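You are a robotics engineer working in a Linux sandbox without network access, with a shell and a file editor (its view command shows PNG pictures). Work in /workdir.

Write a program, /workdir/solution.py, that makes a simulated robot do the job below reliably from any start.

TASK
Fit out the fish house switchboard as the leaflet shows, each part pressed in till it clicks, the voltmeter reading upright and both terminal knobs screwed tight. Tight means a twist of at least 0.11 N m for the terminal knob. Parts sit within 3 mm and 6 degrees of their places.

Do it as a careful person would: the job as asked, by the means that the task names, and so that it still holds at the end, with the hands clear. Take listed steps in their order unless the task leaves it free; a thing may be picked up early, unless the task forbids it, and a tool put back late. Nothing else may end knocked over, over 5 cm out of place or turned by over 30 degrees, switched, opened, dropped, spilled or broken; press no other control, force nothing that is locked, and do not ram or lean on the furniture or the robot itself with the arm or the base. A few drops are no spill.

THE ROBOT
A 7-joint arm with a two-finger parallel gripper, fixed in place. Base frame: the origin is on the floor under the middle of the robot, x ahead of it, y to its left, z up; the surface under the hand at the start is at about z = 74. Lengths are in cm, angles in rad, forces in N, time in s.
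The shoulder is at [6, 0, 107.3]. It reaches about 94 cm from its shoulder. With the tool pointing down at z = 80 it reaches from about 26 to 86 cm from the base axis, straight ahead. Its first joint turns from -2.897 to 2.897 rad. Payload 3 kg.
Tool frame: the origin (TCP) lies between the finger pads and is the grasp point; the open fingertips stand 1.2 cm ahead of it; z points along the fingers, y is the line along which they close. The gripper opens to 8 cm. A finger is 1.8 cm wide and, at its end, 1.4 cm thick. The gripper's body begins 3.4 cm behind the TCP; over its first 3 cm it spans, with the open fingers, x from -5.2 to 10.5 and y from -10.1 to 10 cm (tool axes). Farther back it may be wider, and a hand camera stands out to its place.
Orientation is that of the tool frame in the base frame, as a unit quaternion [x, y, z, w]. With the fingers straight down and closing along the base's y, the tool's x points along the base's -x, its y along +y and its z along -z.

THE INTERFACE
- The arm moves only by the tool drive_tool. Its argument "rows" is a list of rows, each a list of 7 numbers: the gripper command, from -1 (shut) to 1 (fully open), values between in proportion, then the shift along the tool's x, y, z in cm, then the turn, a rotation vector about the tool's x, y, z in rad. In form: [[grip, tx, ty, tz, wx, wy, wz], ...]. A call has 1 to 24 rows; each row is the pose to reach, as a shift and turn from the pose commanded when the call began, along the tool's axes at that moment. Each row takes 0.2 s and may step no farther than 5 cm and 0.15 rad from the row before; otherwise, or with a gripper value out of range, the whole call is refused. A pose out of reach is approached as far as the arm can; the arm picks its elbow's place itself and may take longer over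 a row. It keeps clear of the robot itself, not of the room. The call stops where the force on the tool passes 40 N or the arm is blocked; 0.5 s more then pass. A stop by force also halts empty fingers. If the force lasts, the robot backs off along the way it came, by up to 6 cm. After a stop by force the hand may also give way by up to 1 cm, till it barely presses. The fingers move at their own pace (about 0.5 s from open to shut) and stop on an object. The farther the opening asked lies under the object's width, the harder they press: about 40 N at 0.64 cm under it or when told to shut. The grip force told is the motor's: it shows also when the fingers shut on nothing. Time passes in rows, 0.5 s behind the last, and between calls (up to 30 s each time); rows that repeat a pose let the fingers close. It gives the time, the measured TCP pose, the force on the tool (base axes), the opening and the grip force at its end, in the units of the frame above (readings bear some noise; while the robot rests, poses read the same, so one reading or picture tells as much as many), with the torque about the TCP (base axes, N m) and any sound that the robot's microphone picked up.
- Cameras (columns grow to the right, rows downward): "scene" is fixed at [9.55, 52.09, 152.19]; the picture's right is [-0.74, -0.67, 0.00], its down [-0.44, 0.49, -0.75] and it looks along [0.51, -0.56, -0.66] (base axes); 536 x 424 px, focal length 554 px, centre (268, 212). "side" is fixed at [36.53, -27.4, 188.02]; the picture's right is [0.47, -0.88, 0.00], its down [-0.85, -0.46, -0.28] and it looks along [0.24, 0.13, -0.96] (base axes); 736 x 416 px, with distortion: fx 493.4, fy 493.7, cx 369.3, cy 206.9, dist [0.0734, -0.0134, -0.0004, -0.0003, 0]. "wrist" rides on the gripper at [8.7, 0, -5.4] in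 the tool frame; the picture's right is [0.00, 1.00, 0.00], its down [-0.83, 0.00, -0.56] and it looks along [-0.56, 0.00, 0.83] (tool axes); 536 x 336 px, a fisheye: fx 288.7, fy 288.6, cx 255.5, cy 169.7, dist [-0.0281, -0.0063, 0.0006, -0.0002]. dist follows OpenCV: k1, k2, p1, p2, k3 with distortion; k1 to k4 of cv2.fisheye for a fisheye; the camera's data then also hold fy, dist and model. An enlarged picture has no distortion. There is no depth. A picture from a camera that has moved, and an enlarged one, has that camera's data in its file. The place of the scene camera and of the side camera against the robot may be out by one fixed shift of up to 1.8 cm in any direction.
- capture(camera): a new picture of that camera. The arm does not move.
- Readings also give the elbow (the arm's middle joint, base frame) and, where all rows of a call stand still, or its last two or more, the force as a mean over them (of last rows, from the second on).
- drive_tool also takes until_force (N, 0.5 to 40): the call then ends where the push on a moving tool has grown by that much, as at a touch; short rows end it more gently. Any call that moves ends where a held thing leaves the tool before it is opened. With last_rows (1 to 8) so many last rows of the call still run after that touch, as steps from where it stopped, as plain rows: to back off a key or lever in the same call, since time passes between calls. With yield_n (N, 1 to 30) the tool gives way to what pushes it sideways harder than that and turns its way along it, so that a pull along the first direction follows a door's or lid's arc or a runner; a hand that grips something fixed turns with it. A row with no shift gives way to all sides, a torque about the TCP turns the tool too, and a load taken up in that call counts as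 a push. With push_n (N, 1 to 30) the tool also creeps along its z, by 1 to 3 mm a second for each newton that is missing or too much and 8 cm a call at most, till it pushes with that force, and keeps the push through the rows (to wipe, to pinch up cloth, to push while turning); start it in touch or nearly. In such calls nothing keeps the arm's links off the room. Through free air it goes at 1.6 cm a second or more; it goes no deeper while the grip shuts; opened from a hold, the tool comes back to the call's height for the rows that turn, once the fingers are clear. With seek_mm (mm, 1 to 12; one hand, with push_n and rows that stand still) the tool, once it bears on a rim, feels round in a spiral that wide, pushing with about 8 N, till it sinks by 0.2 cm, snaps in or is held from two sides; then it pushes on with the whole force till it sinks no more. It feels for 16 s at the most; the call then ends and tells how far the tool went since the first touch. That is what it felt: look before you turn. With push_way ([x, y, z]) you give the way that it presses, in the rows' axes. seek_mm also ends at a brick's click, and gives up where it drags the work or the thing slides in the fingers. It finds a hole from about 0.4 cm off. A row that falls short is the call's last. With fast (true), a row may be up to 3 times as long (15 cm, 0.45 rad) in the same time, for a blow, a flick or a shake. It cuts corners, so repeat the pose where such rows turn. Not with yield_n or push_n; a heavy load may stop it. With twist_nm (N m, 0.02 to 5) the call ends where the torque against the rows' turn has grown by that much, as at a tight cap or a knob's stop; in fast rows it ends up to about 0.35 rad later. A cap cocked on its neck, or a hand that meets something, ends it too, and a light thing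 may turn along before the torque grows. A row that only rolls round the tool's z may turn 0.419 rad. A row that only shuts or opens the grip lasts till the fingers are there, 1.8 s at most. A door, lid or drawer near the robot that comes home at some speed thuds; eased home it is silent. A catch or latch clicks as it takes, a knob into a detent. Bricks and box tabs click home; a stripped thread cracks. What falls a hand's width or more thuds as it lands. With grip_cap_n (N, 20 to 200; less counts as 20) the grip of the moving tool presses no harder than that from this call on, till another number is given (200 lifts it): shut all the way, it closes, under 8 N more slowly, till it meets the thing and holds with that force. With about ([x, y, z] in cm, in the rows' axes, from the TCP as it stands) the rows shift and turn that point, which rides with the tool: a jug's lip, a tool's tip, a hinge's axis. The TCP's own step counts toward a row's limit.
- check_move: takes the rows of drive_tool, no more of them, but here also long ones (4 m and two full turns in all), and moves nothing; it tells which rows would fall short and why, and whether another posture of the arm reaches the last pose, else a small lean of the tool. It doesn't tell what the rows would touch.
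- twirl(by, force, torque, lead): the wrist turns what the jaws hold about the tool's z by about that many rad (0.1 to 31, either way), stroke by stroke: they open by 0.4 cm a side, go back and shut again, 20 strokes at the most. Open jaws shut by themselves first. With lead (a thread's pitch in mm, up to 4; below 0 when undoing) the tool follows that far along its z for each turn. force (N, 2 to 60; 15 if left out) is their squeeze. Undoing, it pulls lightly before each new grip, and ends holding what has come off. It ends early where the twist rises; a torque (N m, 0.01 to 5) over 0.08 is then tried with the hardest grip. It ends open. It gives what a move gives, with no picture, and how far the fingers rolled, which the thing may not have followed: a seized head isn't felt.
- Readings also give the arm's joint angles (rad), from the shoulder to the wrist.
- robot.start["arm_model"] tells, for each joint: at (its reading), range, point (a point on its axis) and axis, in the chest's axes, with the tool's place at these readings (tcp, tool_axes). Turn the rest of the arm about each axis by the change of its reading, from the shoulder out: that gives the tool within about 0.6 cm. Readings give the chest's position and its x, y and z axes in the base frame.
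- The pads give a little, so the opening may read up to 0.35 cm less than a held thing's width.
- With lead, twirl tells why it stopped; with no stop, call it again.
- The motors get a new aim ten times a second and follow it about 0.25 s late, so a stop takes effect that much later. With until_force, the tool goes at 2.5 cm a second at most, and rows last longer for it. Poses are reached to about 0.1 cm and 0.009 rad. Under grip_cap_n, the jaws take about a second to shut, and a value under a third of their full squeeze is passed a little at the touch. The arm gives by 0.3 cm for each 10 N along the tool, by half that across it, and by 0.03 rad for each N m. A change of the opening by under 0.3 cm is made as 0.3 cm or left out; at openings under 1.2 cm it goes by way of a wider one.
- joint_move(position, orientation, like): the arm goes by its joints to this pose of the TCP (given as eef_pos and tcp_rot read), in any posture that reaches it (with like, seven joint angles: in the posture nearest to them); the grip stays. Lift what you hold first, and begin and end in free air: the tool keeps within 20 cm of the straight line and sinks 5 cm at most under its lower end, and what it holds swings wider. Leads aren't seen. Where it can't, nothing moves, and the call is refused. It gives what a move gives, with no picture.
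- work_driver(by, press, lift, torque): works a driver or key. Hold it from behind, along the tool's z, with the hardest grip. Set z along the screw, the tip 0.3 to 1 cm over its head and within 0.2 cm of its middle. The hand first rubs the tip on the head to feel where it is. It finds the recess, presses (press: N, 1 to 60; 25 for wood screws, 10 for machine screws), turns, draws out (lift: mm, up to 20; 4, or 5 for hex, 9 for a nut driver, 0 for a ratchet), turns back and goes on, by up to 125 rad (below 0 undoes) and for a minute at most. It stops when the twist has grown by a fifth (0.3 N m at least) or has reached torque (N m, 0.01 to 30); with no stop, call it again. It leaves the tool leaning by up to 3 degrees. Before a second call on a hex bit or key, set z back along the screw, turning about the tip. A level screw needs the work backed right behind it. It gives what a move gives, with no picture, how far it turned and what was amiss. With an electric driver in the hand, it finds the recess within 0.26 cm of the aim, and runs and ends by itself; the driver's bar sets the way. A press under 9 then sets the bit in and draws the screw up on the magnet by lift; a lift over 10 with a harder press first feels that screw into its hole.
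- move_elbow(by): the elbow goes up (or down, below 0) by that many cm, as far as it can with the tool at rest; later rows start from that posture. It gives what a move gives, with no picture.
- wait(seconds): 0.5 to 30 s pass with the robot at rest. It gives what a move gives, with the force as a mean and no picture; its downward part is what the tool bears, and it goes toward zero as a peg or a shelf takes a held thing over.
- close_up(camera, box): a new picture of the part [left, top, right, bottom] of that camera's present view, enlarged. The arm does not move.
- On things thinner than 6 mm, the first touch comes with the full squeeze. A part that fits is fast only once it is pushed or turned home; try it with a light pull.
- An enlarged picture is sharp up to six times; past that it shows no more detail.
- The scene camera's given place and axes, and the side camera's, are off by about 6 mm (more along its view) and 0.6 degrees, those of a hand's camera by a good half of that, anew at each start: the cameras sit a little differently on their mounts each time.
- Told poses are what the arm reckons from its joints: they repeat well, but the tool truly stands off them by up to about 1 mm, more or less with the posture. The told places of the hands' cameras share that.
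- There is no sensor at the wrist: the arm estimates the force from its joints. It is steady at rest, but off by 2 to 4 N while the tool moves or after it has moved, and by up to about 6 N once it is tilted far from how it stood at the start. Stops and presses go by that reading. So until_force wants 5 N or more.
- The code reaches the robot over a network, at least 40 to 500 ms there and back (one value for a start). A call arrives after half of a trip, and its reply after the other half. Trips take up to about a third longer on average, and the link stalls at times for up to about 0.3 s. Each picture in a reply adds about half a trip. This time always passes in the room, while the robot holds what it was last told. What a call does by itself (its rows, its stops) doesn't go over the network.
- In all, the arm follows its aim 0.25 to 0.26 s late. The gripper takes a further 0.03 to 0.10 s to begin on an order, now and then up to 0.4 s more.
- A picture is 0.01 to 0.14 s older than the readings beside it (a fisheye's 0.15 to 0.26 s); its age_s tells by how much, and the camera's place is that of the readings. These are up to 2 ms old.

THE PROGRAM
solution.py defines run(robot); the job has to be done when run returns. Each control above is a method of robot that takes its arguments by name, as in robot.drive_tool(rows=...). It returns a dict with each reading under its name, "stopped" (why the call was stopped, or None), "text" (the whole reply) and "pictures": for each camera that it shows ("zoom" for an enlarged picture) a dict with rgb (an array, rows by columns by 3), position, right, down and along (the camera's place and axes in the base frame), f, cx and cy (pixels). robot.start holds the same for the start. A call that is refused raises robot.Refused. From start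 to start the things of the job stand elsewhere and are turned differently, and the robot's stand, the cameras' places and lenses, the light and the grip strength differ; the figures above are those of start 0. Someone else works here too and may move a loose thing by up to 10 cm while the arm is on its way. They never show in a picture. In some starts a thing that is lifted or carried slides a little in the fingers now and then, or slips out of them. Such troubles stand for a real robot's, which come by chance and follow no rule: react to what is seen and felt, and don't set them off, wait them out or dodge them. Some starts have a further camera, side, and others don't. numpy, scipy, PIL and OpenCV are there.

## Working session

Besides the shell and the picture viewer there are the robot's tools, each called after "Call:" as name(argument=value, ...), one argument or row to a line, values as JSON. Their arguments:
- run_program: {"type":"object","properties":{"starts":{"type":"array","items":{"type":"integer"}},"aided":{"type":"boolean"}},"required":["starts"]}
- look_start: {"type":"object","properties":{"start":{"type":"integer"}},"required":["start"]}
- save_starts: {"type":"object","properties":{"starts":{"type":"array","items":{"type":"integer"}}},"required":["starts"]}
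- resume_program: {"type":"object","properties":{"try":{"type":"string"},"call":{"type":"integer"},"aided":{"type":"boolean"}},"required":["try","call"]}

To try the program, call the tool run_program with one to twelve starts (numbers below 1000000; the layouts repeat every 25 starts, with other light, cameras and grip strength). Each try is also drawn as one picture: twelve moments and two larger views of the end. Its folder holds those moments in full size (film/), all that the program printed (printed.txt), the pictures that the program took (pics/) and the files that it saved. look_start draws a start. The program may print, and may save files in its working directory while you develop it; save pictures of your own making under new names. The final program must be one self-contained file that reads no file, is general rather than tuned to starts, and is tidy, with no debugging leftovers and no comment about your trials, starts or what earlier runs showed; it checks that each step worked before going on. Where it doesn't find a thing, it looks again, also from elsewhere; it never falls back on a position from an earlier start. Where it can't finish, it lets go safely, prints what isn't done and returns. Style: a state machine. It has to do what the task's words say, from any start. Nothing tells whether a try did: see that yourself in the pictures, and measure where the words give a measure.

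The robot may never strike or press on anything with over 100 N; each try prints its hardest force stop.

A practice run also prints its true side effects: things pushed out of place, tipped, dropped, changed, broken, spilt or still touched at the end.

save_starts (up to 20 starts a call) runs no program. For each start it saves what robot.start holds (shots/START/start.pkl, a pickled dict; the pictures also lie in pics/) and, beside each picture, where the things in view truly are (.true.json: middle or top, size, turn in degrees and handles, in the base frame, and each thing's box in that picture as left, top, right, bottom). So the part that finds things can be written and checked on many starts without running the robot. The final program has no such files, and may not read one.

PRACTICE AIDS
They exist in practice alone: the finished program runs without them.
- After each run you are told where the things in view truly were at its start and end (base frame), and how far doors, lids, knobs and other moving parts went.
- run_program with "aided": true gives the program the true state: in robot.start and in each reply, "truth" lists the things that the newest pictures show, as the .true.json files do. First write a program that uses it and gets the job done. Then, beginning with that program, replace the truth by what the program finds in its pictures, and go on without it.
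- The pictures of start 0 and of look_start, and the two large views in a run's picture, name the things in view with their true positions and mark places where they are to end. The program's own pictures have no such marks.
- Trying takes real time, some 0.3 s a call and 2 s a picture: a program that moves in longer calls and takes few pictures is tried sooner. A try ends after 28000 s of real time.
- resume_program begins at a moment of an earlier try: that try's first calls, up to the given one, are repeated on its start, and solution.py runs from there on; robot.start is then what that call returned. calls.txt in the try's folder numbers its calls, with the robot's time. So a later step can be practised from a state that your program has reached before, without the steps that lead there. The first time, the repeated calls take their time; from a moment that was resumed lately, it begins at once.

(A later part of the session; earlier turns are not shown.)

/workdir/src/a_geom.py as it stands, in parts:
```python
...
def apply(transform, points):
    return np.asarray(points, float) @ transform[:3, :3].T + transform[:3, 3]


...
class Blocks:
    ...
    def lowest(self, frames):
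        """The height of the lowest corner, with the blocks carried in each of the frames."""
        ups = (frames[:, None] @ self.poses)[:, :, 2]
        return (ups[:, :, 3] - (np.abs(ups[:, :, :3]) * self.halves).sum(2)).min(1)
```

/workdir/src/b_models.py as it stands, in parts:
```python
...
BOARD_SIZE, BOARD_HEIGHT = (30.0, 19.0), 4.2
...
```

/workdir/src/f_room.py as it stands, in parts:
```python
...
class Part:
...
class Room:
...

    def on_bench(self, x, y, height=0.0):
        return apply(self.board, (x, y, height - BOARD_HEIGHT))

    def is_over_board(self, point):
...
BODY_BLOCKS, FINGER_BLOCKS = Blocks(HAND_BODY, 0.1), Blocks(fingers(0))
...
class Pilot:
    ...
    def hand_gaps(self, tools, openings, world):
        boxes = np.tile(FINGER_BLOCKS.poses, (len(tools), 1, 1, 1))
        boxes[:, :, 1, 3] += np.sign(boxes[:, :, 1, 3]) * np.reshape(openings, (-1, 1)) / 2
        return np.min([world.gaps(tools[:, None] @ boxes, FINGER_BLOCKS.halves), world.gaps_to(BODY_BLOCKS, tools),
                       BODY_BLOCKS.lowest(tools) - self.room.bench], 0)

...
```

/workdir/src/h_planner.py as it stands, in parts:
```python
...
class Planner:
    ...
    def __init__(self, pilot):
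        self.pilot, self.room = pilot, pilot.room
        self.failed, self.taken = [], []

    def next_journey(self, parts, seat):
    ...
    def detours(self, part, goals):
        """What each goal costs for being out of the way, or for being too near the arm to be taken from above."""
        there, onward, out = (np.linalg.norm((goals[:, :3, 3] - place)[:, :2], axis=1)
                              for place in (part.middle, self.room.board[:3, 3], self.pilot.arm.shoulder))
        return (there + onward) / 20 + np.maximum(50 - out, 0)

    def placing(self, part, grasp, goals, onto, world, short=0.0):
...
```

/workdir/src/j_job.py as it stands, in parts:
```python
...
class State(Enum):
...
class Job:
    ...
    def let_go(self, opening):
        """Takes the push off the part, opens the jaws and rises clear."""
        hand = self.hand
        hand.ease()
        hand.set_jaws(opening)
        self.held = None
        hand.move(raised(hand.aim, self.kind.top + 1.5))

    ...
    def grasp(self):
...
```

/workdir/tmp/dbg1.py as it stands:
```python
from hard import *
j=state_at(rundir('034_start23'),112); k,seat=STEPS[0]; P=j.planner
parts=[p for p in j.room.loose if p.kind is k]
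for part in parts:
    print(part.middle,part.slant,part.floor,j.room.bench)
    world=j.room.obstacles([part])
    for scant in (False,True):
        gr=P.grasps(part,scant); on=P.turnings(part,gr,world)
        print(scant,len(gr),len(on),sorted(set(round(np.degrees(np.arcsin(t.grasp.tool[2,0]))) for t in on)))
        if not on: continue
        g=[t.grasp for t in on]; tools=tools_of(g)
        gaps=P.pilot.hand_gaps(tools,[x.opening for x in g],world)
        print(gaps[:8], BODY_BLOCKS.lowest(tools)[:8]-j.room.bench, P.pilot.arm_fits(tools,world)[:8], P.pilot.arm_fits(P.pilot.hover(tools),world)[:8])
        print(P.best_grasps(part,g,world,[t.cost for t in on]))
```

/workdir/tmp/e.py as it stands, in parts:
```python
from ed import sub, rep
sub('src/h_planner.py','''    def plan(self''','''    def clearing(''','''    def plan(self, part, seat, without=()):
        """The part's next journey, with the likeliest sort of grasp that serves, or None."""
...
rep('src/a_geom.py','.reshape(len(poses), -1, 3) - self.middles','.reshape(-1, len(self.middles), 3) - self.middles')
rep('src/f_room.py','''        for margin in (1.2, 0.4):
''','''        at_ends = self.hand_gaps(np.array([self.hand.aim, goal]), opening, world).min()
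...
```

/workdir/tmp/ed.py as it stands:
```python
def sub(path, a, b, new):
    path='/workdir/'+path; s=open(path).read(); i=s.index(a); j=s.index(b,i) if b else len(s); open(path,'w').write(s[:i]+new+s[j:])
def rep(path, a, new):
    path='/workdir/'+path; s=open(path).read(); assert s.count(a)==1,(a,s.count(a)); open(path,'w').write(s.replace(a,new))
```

```bash
cd /workdir && cat src/j_job.py
```

```text
# ---------------------------------------------------------------- the job

BENCH_HEIGHT = 74.0
FIRST_VIEW, FIRST_BEARINGS = leaning((37, 0, BENCH_HEIGHT + 32), 180, 10), (0, -40, 40, -20, 20)
CALIBRATION_VIEWS = ((-14, 180, 50), (14, 180, 0), (14, 90, 0), (-14, 90, 50))
JOURNEYS_A_STEP, SEARCHES_A_STEP = 14, 3
TOUCH = 10.0
THREAD_PITCH, LEAST_TURN, KNOB_TWIST, LAST_TWIST = 1.0, 20.0, 0.17, 0.35
SLOT_OFFSETS = [(0, y) for y in (0, 0.07, -0.07, 0.14, -0.14, 0.22, -0.22)] + [
    (x, y) for y in (0, 0.09, -0.09) for x in (0.12, -0.12)] + [(0, 0.31), (0, -0.31)]
SEAT_OFFSETS = [(0, 0)] + [tuple(r * turn(Z, yaw)[:2, 0]) for r in (0.16, 0.32) for yaw in (0, 180, 90, 270, 45, 225, 135, 315)]


class State(Enum):
    FIND_BOARD = auto()
    CALIBRATE = auto()
    SURVEY = auto()
    CHOOSE = auto()
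    APPROACH = auto()
    GRASP = auto()
    CARRY = auto()
    SET_DOWN = auto()
    STAND_IN_RACK = auto()
    ALIGN = auto()
    INSERT = auto()
    PRESS = auto()
    PRESS_ON_TOP = auto()
    SCREW = auto()
    CHECK = auto()
    PUT_BACK = auto()
    RECOVER = auto()
    FINISH = auto()
    DONE = auto()


class Job:
    """The state machine. Each state has a method of its name, which returns the next state."""

    def __init__(self, robot):
        self.robot, self.hand = robot, Hand(robot)
        self.room = self.pilot = self.planner = self.scout = None
        self.bearings = list(FIRST_BEARINGS)
        self.transfer = self.held = self.seated = None
        self.journeys = self.searches = 0
        self.is_fast = False

    def run(self, state=State.FIND_BOARD):
        while state is not State.DONE:
            try:
                state = getattr(self, state.name.lower())()
            except self.robot.Refused:
                state = State.DONE if state is State.FINISH else State.RECOVER
        for kind, _ in STEPS[len(self.room.fitted) if self.room else 0:]:
            print("Not fitted:", kind.name)

    @property
    def kind(self):
        return self.transfer.part.kind

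    @property
    def load(self):
        return Blocks(moved(self.kind.hull, self.held), LONGEST_SLIDE / 3)

    def holding(self):
        return self.held is not None and self.hand.opening > 0.2

    def travel(self, goals):
        """Goes to the first of the poses to which there is a way, and tells whether the hand arrived."""
        hand, world, load = self.hand, self.room.obstacles(), None if self.held is None else self.load
        shunned = self.room.holes() if load and self.kind.family in ("fuse", "knob") else None
        for goal in goals[:4]:
            stops = self.pilot.route(goal, world, load, shunned)
            if stops:
                up, over = stops[0][0], stops[-1][0]
                return ((up[2, 3] <= hand.aim[2, 3] or hand.glide_to(up))
                        and all(hand.swing_to(*stop) for stop in stops[1:])
                        and (over[2, 3] <= goal[2, 3] or hand.glide_to(goal)))
        return False

    def let_go(self, opening):
        """Takes the push off the part, opens the jaws and rises clear."""
        hand = self.hand
        hand.ease()
        hand.set_jaws(opening)
        self.held = None
        hand.move(raised(hand.aim, self.kind.top + 1.5))

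    # ---- getting to know the room

    def find_board(self):
        hand = self.hand
        if not self.bearings:
            return State.FINISH
        aloft = pose(hand.arm.shoulder * (1, 1, 0)) @ turn(Z, self.bearings.pop(0)) @ FIRST_VIEW
        hand.swing_to(aloft, hand.arm.solve(aloft)[0][0])
        view = hand.look()
        hand.lens.seating, hand.lens.gains = np.eye(4), bench_balance(view.raw)
        board = find_board(view, BENCH_HEIGHT)
        if board is None:
            return State.FIND_BOARD
        self.room = Room(board)
        self.pilot, self.scout = Pilot(hand, self.room), Scout(hand, self.room)
        self.planner = Planner(self.pilot)
        return State.CALIBRATE

    def calibrate(self):
        hand, room, views = self.hand, self.room, []
        for x, facing, tilt in CALIBRATION_VIEWS:
            target = apply(room.board, (x, 0, 0))
            if self.travel(self.pilot.viewpoints(target, 24, facing, [tilt])):
                views.append(hand.look(apply(room.board, (x / 2, 0, 0)), 17))
        if len(views) < 3 or min(calibrate(hand.lens, room, views, reach, 0.5) for reach in (1.2, 0.3)) < 0.7:
            self.room = None
            return State.FIND_BOARD
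        hand.lens.gains = np.median([bench_balance(view.raw) for view in views], 0)
        self.scout.plan_search(NEAR_SPOTS, 36)
        return State.SURVEY

    def survey(self):
        scout = self.scout
        lead = scout.next_lead()
        if lead is None:
            if scout.knows_all() or self.searches >= SEARCHES_A_STEP:
                return State.CHOOSE
            self.searches += 1
            scout.plan_search(ALL_SPOTS, 24 + 4 * self.searches, board_too=True)
            return State.SURVEY
        self.hand.command_jaws(FULL_OPENING)
        if self.travel(self.pilot.viewpoints(*lead, facing=180 if self.room.leaflet is None else None)):
            scout.take_stock(lead[0])
        return State.SURVEY

    # ---- taking a part

    def choose(self):
        room = self.room
        if len(room.fitted) == len(STEPS) or self.journeys >= JOURNEYS_A_STEP or room.rack is None:
            return State.FINISH
        kind, seat = STEPS[len(room.fitted)]
        self.journeys += 1
        self.transfer = self.planner.next_journey([part for part in room.loose if part.kind is kind], room.board @ seat)
        if self.transfer:
            return State.APPROACH
        if self.searches >= SEARCHES_A_STEP:
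            return State.FINISH
        room.loose.clear()
        self.searches += 1
        self.scout.plan_search(NEAR_SPOTS, 32)
        return State.SURVEY

    def approach(self):
        """Hovers over the part and makes sure that it is still as the plan has it."""
        transfer = self.transfer
        planned, grasp = transfer.part, transfer.grasp
        self.hand.command_jaws(grasp.opening)
        if not self.travel(self.pilot.hover(grasp.tool[None])):
            return self.shun_grasp()
        part = self.scout.look_again(planned)
        if part is None:
            self.scout.look_round(planned.middle)
            return State.SURVEY
        change = part.pose @ inverse(planned.pose)
        if (part.kind is not planned.kind or np.linalg.norm(part.middle - planned.middle) > 0.6
                or np.linalg.norm(as_six(change)[3:]) > 0.1):
            return State.CHOOSE
        transfer.part, grasp.tool = part, change @ grasp.tool
        return State.GRASP

    def grasp(self):
        hand, part, grasp = self.hand, self.transfer.part, self.transfer.grasp
        feels_floor = FINGER_BLOCKS.lowest(grasp.tool[None])[0] < part.floor + 0.1
        if not hand.glide_to(self.pilot.hover(grasp.tool[None])[0]):
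            return self.shun_grasp()
        touched = not hand.glide_to(raised(grasp.tool, 0.25 * feels_floor), 1.0, until_force=TOUCH)
        if feels_floor and not touched:
            touched = hand.feel_down(grasp.tool[2, 3] - 0.65, 0.45)
        miss = hand.pose[:3, 3] - grasp.tool[:3, 3]
        if np.linalg.norm(miss[:2]) > 0.3 or abs(miss[2]) > 0.25:
            return self.shun_grasp()
        floor_error = miss[2] * feels_floor
        if touched:
            hand.move(raised(grasp.tool, miss[2] + (0.02 if feels_floor else 0.1)))
        hand.set_jaws(0)
        if hand.opening < 0.25 or (grasp.width and not -0.4 < hand.opening - grasp.width < 0.15):
            hand.set_jaws(grasp.opening)
            return self.shun_grasp()
        self.held = centred(inverse(hand.pose) @ raised(part.pose, floor_error), part.kind, grasp.width)
        self.room.loose.remove(part)
        return State.CARRY

    def shun_grasp(self):
        """Backs off from a grasp that didn't work out, and has its surroundings looked at anew."""
        self.planner.failed.append(self.transfer.grasp.tool)
        self.hand.move(self.pilot.hover(self.hand.aim[None])[0])
        if self.transfer.part in self.room.loose:
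            self.room.loose.remove(self.transfer.part)
        self.scout.look_round(self.transfer.part.middle)
        return State.SURVEY

    def carry(self):
        hand, transfer = self.hand, self.transfer
        hand.move(self.pilot.hover(hand.aim[None], self.load)[0])
        tool = transfer.goal @ inverse(self.held)
        over = (self.pilot.hover(tool[None], self.load)[0] if transfer.onto == "bench"
                else raised(tool, self.kind.entry + LONGEST_SLIDE))
        arrived = self.holding() and self.travel([over])
        if not self.holding():
            return State.RECOVER
        if not arrived:
            return State.PUT_BACK
        return {"bench": State.SET_DOWN, "rack": State.STAND_IN_RACK, "board": State.ALIGN}[transfer.onto]

    # ---- putting it down

    def set_down(self):
        hand, transfer = self.hand, self.transfer
        tool = transfer.goal @ inverse(self.held)
        if not hand.move(raised(tool, 0.3), 1.0, until_force=TOUCH):
            hand.feel_down(tool[2, 3] - 0.9, 0.55)
        if not self.holding():
            return State.RECOVER
        if hand.pose[2, 3] > tool[2, 3] + LONGEST_SLIDE:
            self.planner.taken.append(transfer.goal[:3, 3])
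            return State.PUT_BACK
        self.let_go(transfer.grasp.opening)
        self.room.loose.append(Part(self.kind, transfer.goal))
        return State.SURVEY if self.scout.leads else State.CHOOSE

    def put_back(self):
        """Picks a free spot of the bench for a part that can't go where it was meant to."""
        self.journeys += 1
        self.hand.move(self.pilot.hover(self.hand.aim[None], self.load)[0])
        transfer = self.planner.putting_back(self.transfer, self.held)
        if transfer is None or self.journeys > JOURNEYS_A_STEP + 3:
            return State.RECOVER
        self.transfer = transfer
        return State.CARRY

    def probe(self, tool, offsets):
        """Lowers the part at one offset after another, and tells whether it sank in instead of bearing on a rim."""
        hand, kind = self.hand, self.kind
        for offset in offsets:
            trial = pose(self.transfer.goal[:3, :2] @ offset) @ tool
            clear = raised(trial, kind.entry + 0.3)
            rising = [raised(hand.aim, max(0, clear[2, 3] - hand.aim[2, 3]))]
            hand.drive(rising + [clear] * 2 + straight(clear, raised(trial, kind.entry - 0.5), 0.2))
            if not self.holding():
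                break
            if hand.pose[2, 3] - tool[2, 3] < kind.entry - 0.06:
                hand.sink(tool[2, 3] + kind.catch + 0.08)
            if hand.pose[2, 3] - tool[2, 3] < kind.entry - min(0.7, (kind.entry - kind.catch) / 2):
                return True
        return False

    def stand_in_rack(self):
        """Makes sure that the fuse hasn't slid and that the rack hasn't moved, and sets the fuse into its slot."""
        slot = self.transfer.goal[:3, 3]
        view = self.hand.look(slot, 7)
        held, support = seen_in_hand(view, self.kind, self.held)
        if support > 0.6 and np.linalg.norm((held - self.held)[:3, 3]) > 0.3:
            self.held = held
        _, fit = refine(RACK, [view], self.room.rack, on_a_level(0.5, 3), 0.4,
                        blockers=lambda _: moved(self.kind.solids, view.tool @ self.held))
        if fit.support < 0.35 or not self.probe(self.transfer.goal @ inverse(self.held), SLOT_OFFSETS):
            self.scout.look_round(slot)
            return State.PUT_BACK if self.holding() else State.RECOVER
        self.let_go(self.transfer.grasp.opening)
        self.room.loose.append(Part(self.kind, self.transfer.goal))
        return State.CHOOSE

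    # ---- fitting it

    def align(self):
        """Measures, in one picture, how the part sits in the jaws and where its seat is."""
        hand, kind, transfer = self.hand, self.kind, self.transfer
        view = hand.look(apply(hand.aim @ self.held, (0, 0, -0.5 - kind.depth / 2)), kind.radius + 2)
        held, support = seen_in_hand(view, kind, self.held)
        if support > 0.5:
            self.held = held
        elif kind.family not in ("fuse", "cover"):
            return State.PUT_BACK
        if np.linalg.norm((self.held - transfer.held)[:3, 3]) > 0.5:
            return State.PUT_BACK
        in_the_way = moved(kind.solids, view.tool @ self.held) + [s for part in self.room.fitted for s in part.hull]
        spot = apply(inverse(self.room.board), transfer.goal[:3, 3])
        board, fit = refine(BOARD, [view], self.room.board, [0.07, 0.07, 0.04, 0.001, 0.001, 0.002], 0.15,
                            middle=spot, blockers=lambda _: in_the_way)
        goal = board @ inverse(self.room.board) @ transfer.goal if fit.support > 0.5 else transfer.goal
        self.seated = goal @ inverse(self.held)
        if self.pilot.hand_gaps(raised(self.seated, 0.45)[None], hand.opening, self.room.obstacles())[0] < 0.05:
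            return State.PUT_BACK
        return State.INSERT

    def insert(self):
        self.hand.clicked = False
        if not self.probe(self.seated, SEAT_OFFSETS):
            return State.PUT_BACK if self.holding() else State.RECOVER
        return State.SCREW if self.kind.family == "knob" else State.PRESS

    def press(self):
        self.is_fast = self.hand.press()
        self.let_go(self.transfer.grasp.width + RELEASE)
        return State.CHECK if self.is_fast else State.PRESS_ON_TOP

    def press_on_top(self):
        """Presses with the shut fingertips, which bear more than a grip does."""
        hand, goal = self.hand, self.transfer.goal
        touching = pose(apply(goal, (self.kind.top + TIP) * Z), hand.aim[:3, :3])
        hand.move(raised(touching, self.kind.entry + 1))
        hand.set_jaws(0)
        hand.feel_down(touching[2, 3] - 0.5, 0.5)
        self.is_fast = hand.press()
        hand.move(raised(touching, self.kind.entry + 1))
        return State.CHECK

    def screw(self):
        """Turns the knob till the twist stays high, and gives it a last firm turn. One that binds early is undone."""
        hand, turned = self.hand, 0.0
        hand.move(raised(hand.aim, hand.pose[2, 3] - hand.aim[2, 3] - 0.15))
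        self.is_fast = False
        for _ in range(7):
            rolled, binds = hand.twirl(25, KNOB_TWIST, THREAD_PITCH)
            turned += rolled
            if binds and rolled < 4:
                self.is_fast = turned > LEAST_TURN
                break
        if self.is_fast:
            hand.tighten(32, LAST_TWIST)
        else:
            hand.twirl(-min(turned + 3, 25), LAST_TWIST, THREAD_PITCH)
        self.let_go(self.transfer.grasp.opening)
        return State.CHECK

    def check(self):
        """Counts a part as fitted only if it clicked or went tight. Any other is taken up again."""
        if self.is_fast:
            self.room.fitted.append(Part(self.kind, self.transfer.goal))
            self.journeys = self.searches = 0
            self.planner.failed.clear()
        else:
            self.room.loose.append(Part(self.kind, raised(self.transfer.goal, self.kind.catch)))
        return State.CHOOSE

    # ---- when things go wrong, and at the end

    def recover(self):
        """Lays down what the hand may hold, and has the part looked for round the hand."""
        hand = self.hand
        self.journeys += 1
        if self.room is None:
            return State.FIND_BOARD
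        hand.aim = hand.pose
        if self.holding():
            hand.move(raised(hand.aim, self.room.bench - self.load.lowest(hand.aim[None])[0] - 0.5), 0.5, until_force=TOUCH)
            self.let_go(self.transfer.grasp.opening)
        self.held = None
        self.scout.look_round(hand.pose[:3, 3])
        return State.SURVEY if self.journeys < JOURNEYS_A_STEP else State.FINISH

    def finish(self):
        self.hand.command_jaws(FULL_OPENING)
        if self.room:
            self.travel(self.pilot.viewpoints(self.room.on_bench(0, -16), 36))
        return State.DONE


def run(robot):
    Job(robot).run()
```

```bash
cd /workdir && for s in 12 20 11 19 9; do echo == $s; grep ">>" runs/034_start$s/log.txt | cut -c1-130 | uniq -c | tail -6; done; grep ">>" runs/034_start11/log.txt | cut -c1-130 | head -12; cat tmp/plansim.py
```

```text
== 12
      1   >> 3 red fuse [ 53.17 -24.89  76.05] sl0 y-90 -> board [ 60.99 -12.63  79.6 ] tilt 0 width 0.48
      1   >> 4 yellow fuse [46.9  -9.37 74.22] sl89 y161 -> bench [ 47.26 -34.02  74.26] tilt 6 width 1.88
      1   >> 4 yellow fuse [ 46.97 -34.07  74.27] sl89 y-169 -> rack [ 53.17 -24.89  75.76] tilt 50 width 1.88
      1   >> 4 yellow fuse [ 53.17 -24.89  76.05] sl0 y-90 -> board [ 58.39 -10.12  79.6 ] tilt 0 width 0.48
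      1   >> 5 blue fuse [79.49 -9.52 74.22] sl89 y24 -> bench [50.98 29.64 74.21] tilt 6 width None
     13   >> 5 blue fuse [51.01 29.93 74.21] sl89 y84 -> bench [50.98 29.64 74.21] tilt 0 width 1.88
== 20
      1   >> 0 red fuse [47.08 18.46 74.15] sl89 y51 -> bench [39.96 38.67 74.18] tilt 6 width 1.88
      1   >> 0 red fuse [40.   38.96 74.19] sl89 y81 -> rack [58.11  0.2  75.7 ] tilt 50 width 1.88
      1   >> 0 red fuse [58.11  0.2  75.99] sl0 y-90 -> board [68.59 14.88 79.5 ] tilt -0 width 0.48
      1   >> 1 yellow fuse [78.71  4.78 74.15] sl89 y-70 -> bench [75.88  3.21 74.12] tilt 0 width 1.88
     13   >> 1 yellow fuse [75.98  2.93 74.12] sl89 y-70 -> bench [75.88  3.21 74.12] tilt 0 width 1.88
== 11
      1   >> 0 red fuse [ 56.76 -24.63  76.02] sl0 y-90 -> board [63.57 -9.94 79.55] tilt -0 width 0.48
      1   >> 1 yellow fuse [50.37  4.93 74.2 ] sl89 y-88 -> bench [46.79 30.36 74.27] tilt -6 width None
      1   >> 1 yellow fuse [46.94 30.12 74.28] sl89 y-58 -> rack [ 56.76 -24.63  75.73] tilt 50 width 1.88
      1   >> 1 yellow fuse [ 56.76 -24.63  76.02] sl0 y-90 -> board [ 63.57 -12.44  79.54] tilt -0 width 0.48
      1   >> 2 blue fuse [ 68.72 -20.79  74.2 ] sl89 y-105 -> bench [ 63.05 -37.6   74.13] tilt -6 width 1.88
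     13   >> 2 blue fuse [ 62.97 -37.88  74.13] sl89 y-105 -> bench [ 63.05 -37.6   74.13] tilt -6 width 1.88
== 19
      1   >> 0 red fuse [ 48.35 -12.03  74.22] sl89 y-113 -> rack [58.19  0.85 75.76] tilt 50 width 1.88
      1   >> 0 red fuse [58.19  0.85 76.05] sl0 y-90 -> board [68.59 19.82 79.6 ] tilt 0 width 0.48
      1   >> 1 yellow fuse [50.4  26.07 74.22] sl89 y-58 -> bench [43.88 32.18 74.19] tilt 0 width 1.88
     13   >> 1 yellow fuse [44.03 31.93 74.2 ] sl89 y-58 -> bench [43.88 32.18 74.19] tilt 0 width 1.88
== 9
      1   >> 3 red fuse [ 53.24 -43.27  76.06] sl0 y90 -> board [ 61.05 -22.6   79.59] tilt 0 width 0.48
      1   >> 4 yellow fuse [ 68.85 -43.75  74.22] sl89 y-36 -> bench [ 47.09 -47.78  74.24] tilt 0 width 1.88
      1   >> 4 yellow fuse [ 47.06 -48.06  74.25] sl89 y-96 -> rack [ 53.24 -43.27  75.77] tilt 50 width 1.88
      1   >> 4 yellow fuse [ 53.24 -43.27  76.06] sl0 y90 -> board [ 58.44 -20.1   79.59] tilt 0 width 0.48
      1   >> 5 blue fuse [ 80.98 -10.48  74.22] sl89 y56 -> bench [66.99 27.66 74.18] tilt 0 width None
     13   >> 5 blue fuse [67.01 27.95 74.19] sl89 y86 -> bench [66.99 27.66 74.18] tilt 0 width 1.88
  >> 0 red fuse [ 77.33 -34.91  74.2 ] sl89 y-62 -> bench [ 54.98 -41.59  74.13] tilt -6 width 1.88
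  >> 0 red fuse [ 54.97 -41.88  74.14] sl89 y-92 -> bench [ 54.98 -41.59  74.13] tilt 0 width 1.88
  >> 0 red fuse [ 54.97 -41.88  74.14] sl89 y-92 -> bench [ 54.98 -41.59  74.13] tilt 0 width 1.88
  >> 0 red fuse [ 54.97 -41.88  74.14] sl89 y-92 -> bench [ 54.98 -41.59  74.13] tilt 0 width 1.88
  >> 0 red fuse [ 54.97 -41.88  74.14] sl89 y-92 -> bench [ 54.98 -41.59  74.13] tilt 0 width 1.88
  >> 0 red fuse [ 54.97 -41.88  74.14] sl89 y-92 -> bench [ 54.98 -41.59  74.13] tilt 0 width 1.88
  >> 0 red fuse [ 54.97 -41.88  74.14] sl89 y-92 -> bench [ 54.98 -41.59  74.13] tilt 0 width 1.88
  >> 0 red fuse [ 54.97 -41.88  74.14] sl89 y-92 -> bench [ 54.98 -41.59  74.13] tilt 0 width 1.88
  >> 0 red fuse [ 54.97 -41.88  74.14] sl89 y-92 -> bench [ 54.98 -41.59  74.13] tilt 0 width 1.88
  >> 0 red fuse [ 54.97 -41.88  74.14] sl89 y-92 -> bench [ 54.98 -41.59  74.13] tilt 0 width 1.88
  >> 0 red fuse [ 55.03 -40.71  74.2 ] sl89 y-93 -> rack [ 56.76 -24.63  75.73] tilt 50 width 1.88
  >> 0 red fuse [ 56.76 -24.63  76.02] sl0 y-90 -> board [63.57 -9.94 79.55] tilt -0 width 0.48
from lib import *
B=pickle.load(open('/workdir/tmp/boards2.pkl','rb'))
ST=Counter()
class FH:
    def __init__(s,st): s.arm=Kinematics(st); s.aim=leaning((45,0,100),180,10); s.joints=s.arm.solve(s.aim)[0][0]; s.opening=8; s.asked=0
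def layout(s,rng):
    b=B[s].copy(); room=Room(b,None,b@pose((27,-9,-2.4))); fu=[FUSES[c] for c in FUSE_COLOURS]; ro=list(ROCKERS.values())
    for t in truth(s):
        n=t['name']; k={'flat fuse':lambda:fu.pop(0),'rocker switch':lambda:ro.pop(0),'fuse cover':lambda:COVER,'cube relay':lambda:RELAY,'voltmeter':lambda:VOLTMETER,'usb charger':lambda:CHARGER,'power outlet':lambda:OUTLET,'dome lamp':lambda:LAMP}[n]()
        r=k.rests[t['tilt']>20]; yaw=t['yaw'] if t['tilt']<20 else t['yaw']+(-90 if n=='flat fuse' else 180)-heading(r[:3,2])
        room.loose.append(Part(k,pose((*t['centre'][:2],74))@turn(Z,yaw)@r))
    for p in room.loose:
        BB=Blocks(moved(BOARD,b)+moved(RACK,room.rack))
        while BB.gaps_to(Blocks(p.kind.hull),p.pose[None])[0]<2.0:
            q=apply(inverse(b),p.middle); q2=q-(27,-9,0)
            if abs(q2[0])<9 and abs(q2[1])<6.5: d=unit(q2*(1/6.4**2,1/3.6**2,0))
            else: d=X*np.sign(q[0]) if abs(q[0])-15>abs(q[1])-9.5 else Y*np.sign(q[1])
            p.pose=pose(0.3*b[:3,:3]@d)@p.pose
    for y in range(16,28):
        room.leaflet=b@pose((-2,y,-4.2)); L=Blocks(moved(LEAFLET+EASEL,room.leaflet))
        if min(L.gaps_to(Blocks(p.kind.hull),p.pose[None])[0] for p in room.loose)>1.5: break
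    need=[k for k,_ in STEPS]
    for p in room.loose: need.remove(p.kind)
    for k in need:
        while True:
            P=pose(room.on_bench(rng.uniform(0,42),rng.uniform(-30,20)))@turn(Z,rng.uniform(0,360))@k.rests[k.family in('fuse','relay','rocker') or k is LAMP]
            if room.obstacles().gaps_to(Blocks(k.hull),P[None])[0]>1.5 and np.linalg.norm(P[:2,3]-(6,0))<86: break
        room.loose.append(Part(k,P))
    return room
def why(pi,T,world,load):
    h=pi.hand; W=pi.ways_to(T); print('from',h.aim[:3,3],h.joints,'to',T[:3,3],h.arm.solve(T),len(W),'load',load is not None)
    for st in W[:30:4]:
        q=pi.arm.sweep([a for _,a in st]); t=pi.arm.forward(q)[0]
        print(len(st),st[0][0][2,3].round(),'low',min(b.lowest(t).min() for b in (FINGER_BLOCKS,BODY_BLOCKS,load) if b).round(1),'gap',pi.hand_gaps(t,h.opening,world).min().round(1),pi.links_clear(q,world).all(),pi.keeps_near_line(st))
def sim(s,room,verbose=False):
    h=FH(pickle.load(open(f'/workdir/shots/{s%25}/start.pkl','rb'))); pi=Pilot(h,room); pl=Planner(pi); log=[]; t0=time.process_time(); tmax=0
    def go(T,world,load=None):
        p=pi.route(T,world,load)
        if p is None: log.append("NOROUTE"); pickle.dump((h.aim,h.joints,T,h.opening),open(f"nr{s}.pkl","wb")); why(pi,T,world,load)
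        else: ST[(len(p),int(p[0][0][2,3]>h.aim[2,3]),int(p[-1][0][2,3]>T[2,3]))]+=1
        h.aim=T; h.joints=h.arm.solve(T)[0][0]
    for k,(kind,seat) in enumerate(STEPS):
        seat=room.board@seat; w=''
        for n in range(9):
            t1=time.process_time(); parts=[p for p in room.loose if p.kind is kind]
            plans=[t for t in (pl.plan(p,seat) for p in parts) if t]; c=''
            if plans: t=min(plans,key=lambda t:t.to_follow*20+t.cost)
            else: t=pl.clearing(parts,seat); c='C'
            tmax=max(tmax,time.process_time()-t1)
            if not t: log.append(f'FAIL {kind.name} {[(apply(inverse(room.board),p.middle)[:2].round(),round(np.linalg.norm(p.middle[:2]-(6,0)))) for p in parts]}'); room.loose.remove(parts[0]); break
            tilt=angle_between(t.grasp.tool[:3,2],-Z); w+=c+t.onto[:2]+('%d'%round(tilt) if tilt>1 else '')+('~' if t.grasp.width is None else '')+'.'
            h.opening=t.grasp.opening; go(pi.hover(t.grasp.tool[None])[0],room.obstacles()); h.aim=t.grasp.tool
            room.loose.remove(t.part); load=Blocks(moved(t.part.kind.hull,t.held)); T=t.goal@inverse(t.held); h.opening=t.grasp.width or t.grasp.opening-1.3
            go(raised(T,t.part.kind.entry+1.5) if t.onto!='bench' else pi.hover(T[None],load)[0],room.obstacles(),load); h.aim=pi.hover(raised(T,3)[None])[0]
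            (room.fitted if t.onto=='board' else room.loose).append(Part(t.part.kind,t.goal))
            if t.onto=='board': break
        else: log.append('LOOP')
        log.append(w)
    print(s,'n=%d cpu %.0f max %.1f'%(sum(w.count('.') for w in log if 'FAIL' not in w),time.process_time()-t0,tmax),' '.join(log),flush=True)
if __name__=='__main__':
    for s in map(int,sys.argv[1:]): sim(s,layout(s,np.random.default_rng(s)))
    print(ST)
```

```bash
cd /workdir/tmp && cat > e1.py <<'E'
from ed import sub, rep
rep('src/f_room.py','''    def on_bench(self, x, y, height=0.0):
        return apply(self.board, (x, y, height - BOARD_HEIGHT))
''','''    def on_bench(self, x, y, height=0.0):
        return np.array([*apply(self.board, (x, y, 0))[:2], self.bench + height])
''')
rep('src/f_room.py','''                       BODY_BLOCKS.lowest(tools) - self.room.bench], 0)''','''                       BODY_BLOCKS.lowest(tools) - self.room.bench + 0.2], 0)''')
rep('src/h_planner.py','''        self.failed, self.taken = [], []
''','''        self.failed, self.tried, self.taken = [], [], []
''')
rep('src/h_planner.py','''        """What each goal costs for being out of the way, or for being too near the arm to be taken from above."""
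        there, onward, out = (np.linalg.norm((goals[:, :3, 3] - place)[:, :2], axis=1)
                              for place in (part.middle, self.room.board[:3, 3], self.pilot.arm.shoulder))
        return (there + onward) / 20 + np.maximum(50 - out, 0)
''','''        """What each goal costs for being out of the way, too near the arm to be taken from above, or tried before."""
        places = (part.middle, self.room.board[:3, 3], self.pilot.arm.shoulder, *self.tried)
        there, onward, out, *tried = (np.linalg.norm((goals[:, :3, 3] - place)[:, :2], axis=1) for place in places)
        return (there + onward) / 20 + np.maximum(50 - out, 0) + sum(5 * (distance < 6) for distance in tried)
''')
rep('src/j_job.py','''        self.let_go(transfer.grasp.opening)
        self.room.loose.append(Part(self.kind, transfer.goal))
        return State.SURVEY if''','''        self.let_go(transfer.grasp.opening)
        self.room.loose.append(Part(self.kind, transfer.goal))
        self.planner.tried.append(transfer.goal[:3, 3])
        return State.SURVEY if''')
rep('src/j_job.py','''            self.planner.failed.clear()
''','''            self.planner.failed.clear()
            self.planner.tried.clear()
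''')
E
python e1.py; sed -i "s/^j=state_at(rundir('034_start23'),112);/j=state_at(rundir('034_start23'),112); j.planner.tried=[];/" dbg1.py; OMP_NUM_THREADS=1 python dbg1.py; cat ../src/a_geom.py | sed -n 1,201p
```

```text
[ 58.25 -58.62  74.25] 88.99927331328132 74.01458337488647 74.0158882256146
False 24 1 [50]
[-7.26] [0.25] [False] [False]
[]
True 74 1 [50]
[-7.26] [0.25] [False] [False]
[]
[62.95  0.68 74.22] 89.00297614254848 73.97951663958446 74.0158882256146
False 24 1 [50]
[0.42] [0.22] [ True] [ True]
[np.int64(0)]
True 74 1 [50]
[0.42] [0.22] [ True] [ True]
[np.int64(0)]
"""Fits out the fish house switchboard in the leaflet's order.

Lengths are in cm and poses are 4 x 4 matrices. Everything is found with the wrist
camera, by laying known shapes over its pictures.
"""
import copy
import itertools
from collections import Counter
from dataclasses import dataclass, field
from enum import Enum, auto
from functools import cached_property

import cv2
import numpy as np
from scipy import ndimage
from scipy.spatial.transform import Rotation

X, Y, Z = np.eye(3)


# ---------------------------------------------------------------- poses

def pose(place=(0, 0, 0), axes=None):
    out = np.eye(4)
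    out[:3, 3] = place
    if axes is not None:
        out[:3, :3] = axes
    return out


def poses_from(places, axes):
    out = np.tile(np.eye(4), (len(places), 1, 1))
    out[:, :3, 3], out[:, :3, :3] = places, axes
    return out


def turn(axis, degrees):
    return pose(axes=Rotation.from_rotvec(np.asarray(axis, float) * np.radians(degrees)).as_matrix())


def nudge(six):
    """The pose given by a shift and a rotation vector."""
    return pose(six[:3], Rotation.from_rotvec(six[3:]).as_matrix())


def as_six(transform):
    return np.r_[transform[:3, 3], Rotation.from_matrix(transform[:3, :3]).as_rotvec()]


def inverse(transform):
    back = transform[:3, :3].T
    return pose(-back @ transform[:3, 3], back)


def apply(transform, points):
    return np.asarray(points, float) @ transform[:3, :3].T + transform[:3, 3]


def raised(transform, by):
    return pose(by * Z) @ transform


def unit(vectors):
    return vectors / np.maximum(np.linalg.norm(vectors, axis=-1, keepdims=True), 1e-12)


def heading(vector):
    return np.degrees(np.arctan2(vector[1], vector[0]))


def wrapped(degrees):
    return (degrees + 180) % 360 - 180


def angle_between(a, b):
    return np.degrees(np.arccos(np.clip(unit(a) @ unit(b), -1, 1)))


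# ---------------------------------------------------------------- solids

class Solid:
    """A convex body of one paint: a stack of rings with equally many corners."""

    def __init__(self, rings, paint, fillet=0.0):
        rings = np.asarray(rings, float)
        self.paint, self.fillet, self.axes = paint, fillet, np.eye(3)
        levels, corners = rings.shape[:2]
        self.points = rings.reshape(-1, 3)
        self.middle = self.points.mean(0)
        self.radius = np.linalg.norm(self.points - self.middle, axis=1).max()
        onward = np.roll(rings, -1, axis=1)
        sides = np.cross(onward[:-1] - rings[:-1], rings[1:] - rings[:-1]).reshape(-1, 3)
        cap = np.cross(rings[0], onward[0]).sum(0)
        normals = unit(np.vstack([sides, cap, cap]))
        anchors = np.vstack([rings[:-1].reshape(-1, 3), rings[0, 0], rings[-1, 0]])
        self.normals = normals * np.sign(((anchors - self.middle) * normals).sum(1))[:, None]
        self.offsets = (anchors * self.normals).sum(1)

        index = np.arange(levels * corners).reshape(levels, corners)
        walls = index[:-1]
        below = np.vstack([np.full(corners, len(sides)), walls])
        above = np.vstack([walls, np.full(corners, len(sides) + 1)])
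        around = np.stack([index, np.roll(index, -1, 1), below, above], -1)
        upward = np.stack([walls, index[1:], np.roll(walls, 1, 1), walls], -1)
        self.is_print = np.linalg.norm(rings[-1].mean(0) - rings[0].mean(0)) < 0.02
        self.edges = around[-1] if self.is_print else np.vstack([around.reshape(-1, 4), upward.reshape(-1, 4)])

    def moved(self, transform, paint=None):
        out = copy.copy(self)
        out.paint, out.axes = paint or self.paint, transform[:3, :3] @ self.axes
        out.points, out.middle = apply(transform, self.points), apply(transform, self.middle)
        out.normals = self.normals @ transform[:3, :3].T
        out.offsets = self.offsets + out.normals @ transform[:3, 3]
        return out

    def hit(self, origin, rays):
        """How far each ray runs before it enters the body (infinite for a miss)."""
        out = np.full(len(rays), np.inf)
        gap = self.middle - origin
        near = gap @ gap - (rays @ gap) ** 2 < self.radius ** 2
        slope = rays[near] @ self.normals.T
        reach = (self.offsets - self.normals @ origin) / np.where(np.abs(slope) < 1e-9, 1e-9, slope)
        enter = np.where(slope <= -1e-9, reach, -np.inf).max(1)
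        leave = np.where(slope > -1e-9, reach, np.inf).min(1)
        out[near] = np.where((enter < leave) & (enter > 0), enter, np.inf)
        return out


def prism(outline, low, high, paint, fillet=0.0):
    outline = np.asarray(outline, float)
    return Solid([np.c_[outline, np.full(len(outline), z)] for z in (low, high)], paint, fillet)


def box(at, size, low, high, paint, fillet=0.0):
    return prism(np.add(at, np.multiply([(-1, -1), (1, -1), (1, 1), (-1, 1)], size) / 2), low, high, paint, fillet)


def lathe(at, profile, paint, corners=32):
    """A round body from its (radius, height) pairs."""
    angles = np.arange(corners) * 2 * np.pi / corners
    circle = np.c_[np.cos(angles), np.sin(angles)]
    return Solid([np.c_[np.add(at, r * circle), np.full(corners, z)] for r, z in profile], paint)


def patch(at, size, height, paint):
    """A flat print: a rectangle, or a disc where the size is one number."""
    if np.ndim(size) == 0:
        return lathe(at, [(size / 2, height), (size / 2, height + 0.004)], paint)
    return box(at, size, height, height + 0.004, paint)


def moved(solids, transform, paint=None):
    return [solid.moved(transform, paint) for solid in solids]


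def cast(solids, origin, rays):
    """For each ray, the index of the first solid that it meets (or -1) and the distance."""
    depths = np.array([solid.hit(origin, rays) for solid in solids])
    depth = depths.min(0)
    return np.where(np.isfinite(depth), depths.argmin(0), -1), depth


FAR = 3.0


class Blocks:
    """The boxes round some solids, for telling how near other boxes come to them."""

    def __init__(self, solids, grown=0.0):
        solids = [solid for solid in solids if not solid.is_print]
        low, high = (np.array([end(solid.points @ solid.axes, 0) for solid in solids]) for end in (np.min, np.max))
        self.axes, self.middles = np.array([solid.axes for solid in solids]), (low + high) / 2
        self.halves = (high - low) / 2 + grown
        self.poses = poses_from((self.axes @ self.middles[:, :, None])[:, :, 0], self.axes)

    def gaps(self, poses, halves):
        """For each row of boxes, a lower bound of its distance from the nearest block, FAR at the most."""
        count, each = poses.shape[:2]
        poses, halves = poses.reshape(-1, 4, 4), np.broadcast_to(halves, (count, each, 3)).reshape(-1, 3)
        offsets = (poses[:, :3, 3] @ np.hstack(self.axes)).reshape(-1, len(self.middles), 3) - self.middles
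        near = (np.abs(offsets) - self.halves).max(2) < np.linalg.norm(halves, axis=1)[:, None] + FAR
        theirs, mine = np.nonzero(near)
        own = poses[theirs, :3, :3].transpose(0, 2, 1) @ self.axes[mine]
        ways = unit(np.concatenate([np.broadcast_to(np.eye(3), own.shape), own]
                                   + [np.cross(axis, own) + 1e-6 * axis for axis in np.eye(3)], 1))
        apart = (np.abs(ways @ offsets[theirs, mine, :, None]) - np.abs(ways) @ self.halves[mine, :, None]
                 - np.abs(ways @ own.transpose(0, 2, 1)) @ halves[theirs, :, None])
        gaps = np.full(count, FAR)
        np.minimum.at(gaps, theirs // each, apart.max((1, 2)))
        return gaps

    def gaps_to(self, others, frames):
        """The same for other blocks, carried in each of the frames."""
        return self.gaps(frames[:, None] @ others.poses, others.halves)

    def lowest(self, frames):
        """The height of the lowest corner, with the blocks carried in each of the frames."""
        ups = (frames[:, None] @ self.poses)[:, :, 2]
        return (ups[:, :, 3] - (np.abs(ups[:, :, :3]) * self.halves).sum(2)).min(1)
```

```bash
cd /workdir && cat src/e_hand.py src/i_scout.py
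```

```text
# ---------------------------------------------------------------- the hand

ROW_SHIFT, ROW_TURN, ROWS_A_CALL = 4.5, 0.13, 24
SIDE_GIVE = 0.016

# A press goes by these depths under the touch and steps for a row. The last one is brisk, to outrun the force stop.
PRESSES = [(0.6, 0.3), (1.0, 0.3), (1.35, 0.3), (1.7, 0.3), (2.0, 0.3), (2.9, 1.0)]
WRIST_PICTURE, WRIST_CENTRE, WRIST_F = (536, 336), np.array([255.5, 169.7]), 288.7


def straight(start, end, step=ROW_SHIFT):
    """Evenly spaced poses from just after the start up to the end."""
    shift = end[:3, 3] - start[:3, 3]
    spin = Rotation.from_matrix(end[:3, :3] @ start[:3, :3].T).as_rotvec()
    count = max(1, int(np.ceil(max(np.linalg.norm(shift) / step, np.linalg.norm(spin) / ROW_TURN))))
    shares = np.arange(1, count + 1)[:, None] / count
    return list(poses_from(start[:3, 3] + shares * shift, Rotation.from_rotvec(shares * spin).as_matrix() @ start[:3, :3]))


class Hand:
    """The robot's controls in terms of poses, with its newest readings."""

    def __init__(self, robot):
        self.robot, self.arm, self.lens = robot, Kinematics(robot.start), Lens()
        self.asked, self.clicked = FULL_OPENING, False
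        self.note(robot.start)
        self.aim = self.pose

    def note(self, reply):
        self.reply = reply
        self.pose = pose(reply["eef_pos"], Rotation.from_quat(reply["tcp_rot"]).as_matrix())
        self.joints, self.force = np.array(reply["joint angles"]), np.array(reply["ft_force"])
        self.opening = reply["gripper_width"]
        self.clicked |= "snap" in str(reply.get("heard"))
        self.steady = False
        return reply["stopped"]

    def drive(self, path, **options):
        """Goes through the poses, a row for each, and tells why it was stopped, if it was."""
        path = list(path)
        while path:
            sixes = [as_six(inverse(self.aim) @ target) for target in path[:ROWS_A_CALL]]
            steps = np.linalg.norm(np.diff(sixes, axis=0)[:, 3:], axis=1)
            count = 1 + np.argmax(np.r_[steps > 0.148, True])
            rows = [[2 * self.asked / FULL_OPENING - 1, *six.tolist()] for six in sixes[:count]]
            if self.note(self.robot.drive_tool(rows=rows, **options)):
                self.aim = self.pose
                return self.reply["stopped"]
            self.aim, path = path[count - 1], path[count:]
        return None

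    def move(self, target, step=ROW_SHIFT, **options):
        return self.drive(straight(self.aim, target, step), **options)

    def arrived(self):
        miss = as_six(inverse(self.aim) @ self.pose)
        if self.reply["stopped"] or np.linalg.norm(miss[:3]) > 0.4 or np.linalg.norm(miss[3:]) > 0.025:
            self.aim = self.pose
            return False
        return True

    def glide_to(self, target, step=ROW_SHIFT, **options):
        """Goes straight through free air, and tells whether it got there."""
        self.move(target, step, **options)
        return self.arrived()

    def swing_to(self, target, joints, splits=2):
        """Goes by the joints through free air, in parts if the whole is refused, and tells whether it got there."""
        if self.asked > 0 and abs(self.asked - self.opening) > 0.4:
            self.drive([self.aim])
        try:
            self.note(self.robot.joint_move(position=target[:3, 3].tolist(), like=joints.tolist(),
                                            orientation=Rotation.from_matrix(target[:3, :3]).as_quat().tolist()))
        except self.robot.Refused:
            halfway = (self.joints + joints) / 2
            return (splits > 0 and self.swing_to(self.arm.forward(halfway[None])[0][0], halfway, splits - 1)
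                    and self.swing_to(target, joints, splits - 1))
        self.aim = target
        return self.arrived()

    def command_jaws(self, opening):
        """Sets the opening that goes with the coming moves."""
        self.asked = float(np.clip(opening, 0, FULL_OPENING))

    def set_jaws(self, opening):
        self.command_jaws(opening)
        self.drive([self.aim])

    def feel_down(self, lowest, step):
        """Sinks step by step, down to a height at the most, and tells whether something bears the hand."""
        while self.aim[2, 3] > lowest + 0.01:
            stopped = self.move(raised(self.aim, -min(step, self.aim[2, 3] - lowest)), 0.25)
            if stopped or self.pose[2, 3] - self.aim[2, 3] > 0.14:
                return True
        return False

    def ease(self):
        """Takes off a push."""
        if np.linalg.norm((self.pose - self.aim)[:3, 3]) > 0.08:
            self.move(pose(self.pose[:3, 3], self.aim[:3, :3]))

    def sink(self, lowest):
        """Pushes down lightly, giving way to the sides, as long as the hand sinks and is over a height."""
        before = np.inf
        while lowest < self.pose[2, 3] < before - 0.05:
            before = self.pose[2, 3]
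            self.move(pose((*SIDE_GIVE * self.force[:2], before - 0.65 - self.aim[2, 3])) @ self.aim, 0.3)

    def press(self):
        """Presses down harder and harder, giving way to the sides, and tells whether something clicked."""
        touching, slant = pose(self.pose[:3, 3], self.aim[:3, :3]), np.zeros(2)
        for depth, step in PRESSES:
            for _ in range(3):
                if self.clicked:
                    return True
                height = touching[2, 3]
                if not self.move(pose((*slant * depth, -depth)) @ touching, step):
                    slant += SIDE_GIVE * self.force[:2] / depth
                touching[2, 3] = min(height, self.pose[2, 3])
                if touching[2, 3] > height - 0.2:
                    break
        return self.clicked

    def twirl(self, by, torque, pitch):
        """Turns what the jaws hold along its thread, for some strokes. Tells how far, and whether the twist stopped it."""
        stopped = self.note(self.robot.twirl(by=by, force=15, torque=torque, lead=pitch * float(np.sign(by))))
        self.aim = self.pose
        self.command_jaws(self.opening)
        return abs(self.reply["fingers rolled"]), "torque" in str(stopped)

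    def tighten(self, degrees, torque):
        """Reaches back with open jaws, shuts them hard and turns slowly, up to a twist."""
        start = self.aim
        self.move(start @ turn(Z, -degrees))
        self.set_jaws(0)
        self.drive([start @ turn(Z, back) for back in np.linspace(-degrees, 0, 15)], twist_nm=torque)

    def look(self, point=None, half=None):
        """An enlarged wrist picture: of all that lies ahead, or of so many cm round a point."""
        if not self.steady:
            self.note(self.robot.wait(seconds=0.5))
            self.steady = True
        frame = [55, 0, 456, 320]
        if point is not None:
            ahead = apply(inverse(self.pose @ CAMERA_MOUNT @ self.lens.seating), point)
            middle = WRIST_CENTRE + WRIST_F * unit(ahead[:2]) * np.radians(angle_between(ahead, Z))
            size = np.clip(WRIST_F * np.arctan(half / np.linalg.norm(ahead)), 25, 160)
            middle = np.clip(middle, (size, 12), np.subtract(WRIST_PICTURE, (size, 12)))
            sizes = np.array([size, min(size, middle[1], WRIST_PICTURE[1] - middle[1])])
            frame = [int(edge) for edge in (*(middle - sizes), *(middle + sizes))]
        return View(self.robot.close_up(camera="wrist", box=frame)["pictures"]["zoom"], self.lens, self.opening)




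# ---------------------------------------------------------------- keeping track of the parts

NEAR_SPOTS = [(0, 12), (33, 10), (33, -20), (0, -20), (-33, -20), (-33, 10)]
ALL_SPOTS = [(x * side, y) for y, side in ((15, 1), (-7, -1), (-27, 1)) for x in (-44, -22, 0, 22, 44)]
BOARD_SPOTS = [(x, y) for y in (-4.5, 4.5) for x in (-10, 0, 10)]


class Reason(Enum):
    """Why a point is worth a look."""
    SEARCH = auto()
    PATCH = auto()
    DOUBT = auto()


class Scout:
    """Keeps what is known of the room in step with what the camera sees."""

    def __init__(self, hand, room):
        self.hand, self.room = hand, room
        self.leads, self.dismissed = [], []

    def wanted(self):
        return Counter(kind for kind, _ in STEPS[len(self.room.fitted):])

    def missing(self):
        return self.wanted() - Counter(part.kind for part in self.room.loose)

    def knows_all(self):
        return not self.missing() and self.room.leaflet is not None and self.room.rack is not None

    def solids_near(self, point, but=None):
        known = self.room.fixtures() + [solid for part in self.room.loose if part is not but for solid in part.hull]
        return [solid for solid in known if not solid.is_print and np.linalg.norm(solid.middle - point) < solid.radius + 9]

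    def next_lead(self):
        """The next point that is worth a look, and from how far; or None."""
        while self.leads:
            point, distance, reason = self.leads.pop(0)
            known = [part.middle for part in self.room.loose] + self.dismissed
            is_new = reason is not Reason.PATCH or all(np.linalg.norm((point - other)[:2]) > 3 for other in known)
            if reason is Reason.DOUBT or (is_new and not self.knows_all()):
                return point, distance
        return None

    def plan_search(self, spots, distance, board_too=False):
        self.dismissed = []
        self.leads += [(self.room.on_bench(*spot), distance, Reason.SEARCH) for spot in spots]
        self.leads += [(apply(self.room.board, (*spot, 0)), 22, Reason.SEARCH) for spot in BOARD_SPOTS * board_too]

    def look_round(self, point):
        """Puts the surroundings of a point first among the leads, on the bench and on the board."""
        self.dismissed = []
        on_top = [apply(self.room.board, (*spot, 0)) for spot in BOARD_SPOTS]
        on_top = sorted((np.linalg.norm((spot - point)[:2]), i) for i, spot in enumerate(on_top))
        self.leads[:0] = [(np.r_[point[:2], self.room.bench], 30, Reason.DOUBT)] + [
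            (apply(self.room.board, (*BOARD_SPOTS[i], 0)), 22, Reason.SEARCH) for distance, i in on_top if distance < 12]

    def rack_near(self, guess):
        """The rack's pose after a close look at a guess, or None."""
        if guess is None:
            return None
        others = [solid for solid in self.solids_near(guess[:3, 3]) if solid.paint != "timber"]
        rack, fit = refine(RACK, [self.hand.look(guess[:3, 3], 9)], guess, on_a_level(0.5, 3), 0.4, blockers=lambda _: others)
        return rack if fit.support > 0.6 else None

    def find_fixtures(self, view):
        room = self.room
        if room.leaflet is None:
            room.leaflet = find_leaflet(view, room)
        if room.rack is not None and in_plain_view(view, room.rack[:3, 3], RACK_SIZE[0] / 2):
            room.rack = self.rack_near(room.rack)
        if room.rack is None:
            room.rack = self.rack_near(find_rack(view, room))

    def take_stock(self, point):
        """Forgets the parts that have gone from a wide picture, and takes a close look at each new patch in it."""
        room, view = self.room, self.hand.look()
        self.find_fixtures(view)
        looked, foreign = foreign_pixels(view, room)
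        for part in list(room.loose):
            shadow = view.shadow_of(part.solids)
            if shadow.any() and looked[shadow].mean() > 0.9 and foreign[shadow].mean() < 0.12:
                room.loose.remove(part)
        tried = []
        while self.missing():
            known = view.shadow_of(solid for part in room.loose for solid in part.solids)
            patches = [(middle, radius) for middle, radius
                       in blobs(view, foreign & ~ndimage.binary_dilation(known, iterations=4), room.bench + 1)
                       if radius < 9 and all(np.linalg.norm(middle - other) > 1 for other in tried)
                       and sum(np.linalg.norm(middle - other) < 2 for other in self.dismissed) < 2]
            if not patches:
                break
            middle, radius = patches[0]
            tried.append(middle)
            if not in_plain_view(view, middle, radius):
                self.leads.append((middle, 28, Reason.PATCH))
            elif not self.identify(self.hand.look(middle, max(3, radius + 1.5)), middle, 0.7 * radius, self.wanted()):
                self.dismissed.append(middle)
        if self.missing() and room.is_over_board(point):
            self.identify(self.hand.look(point, 8), point, 6, self.missing())

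    def identify(self, view, middle, reach, kinds):
        part = recognise(view, self.room, middle, max(reach, 1.5), kinds, self.solids_near(middle))
        if part is None or any(np.linalg.norm(part.middle - other.middle) < 1 for other in self.room.loose):
            return None
        self.room.loose.append(part)
        return part

    def look_again(self, part):
        """Takes a close look at a part's place, and returns the part that is there now, or None."""
        view = self.hand.look(part.middle, part.kind.radius + 1.5)
        spread = [0.1, 0.1, 0.02, 0.05, 0.05, 0.05] if self.room.is_in_slot(part) else on_a_level(0.3, 10)
        found, support = settle(view, part.kind, part.pose, spread, 0.3, self.solids_near(part.middle, part))
        self.room.loose.remove(part)
        if support < SURE:
            return self.identify(view, part.middle, 1.5, self.wanted())
        alike = [found @ turn(Z, yaw) for yaw in range(0, 360, part.kind.repeat or 360)]
        self.room.loose.append(Part(part.kind, max(alike, key=lambda other: other[:3, 0] @ part.pose[:3, 0])))
        return self.room.loose[-1]
```

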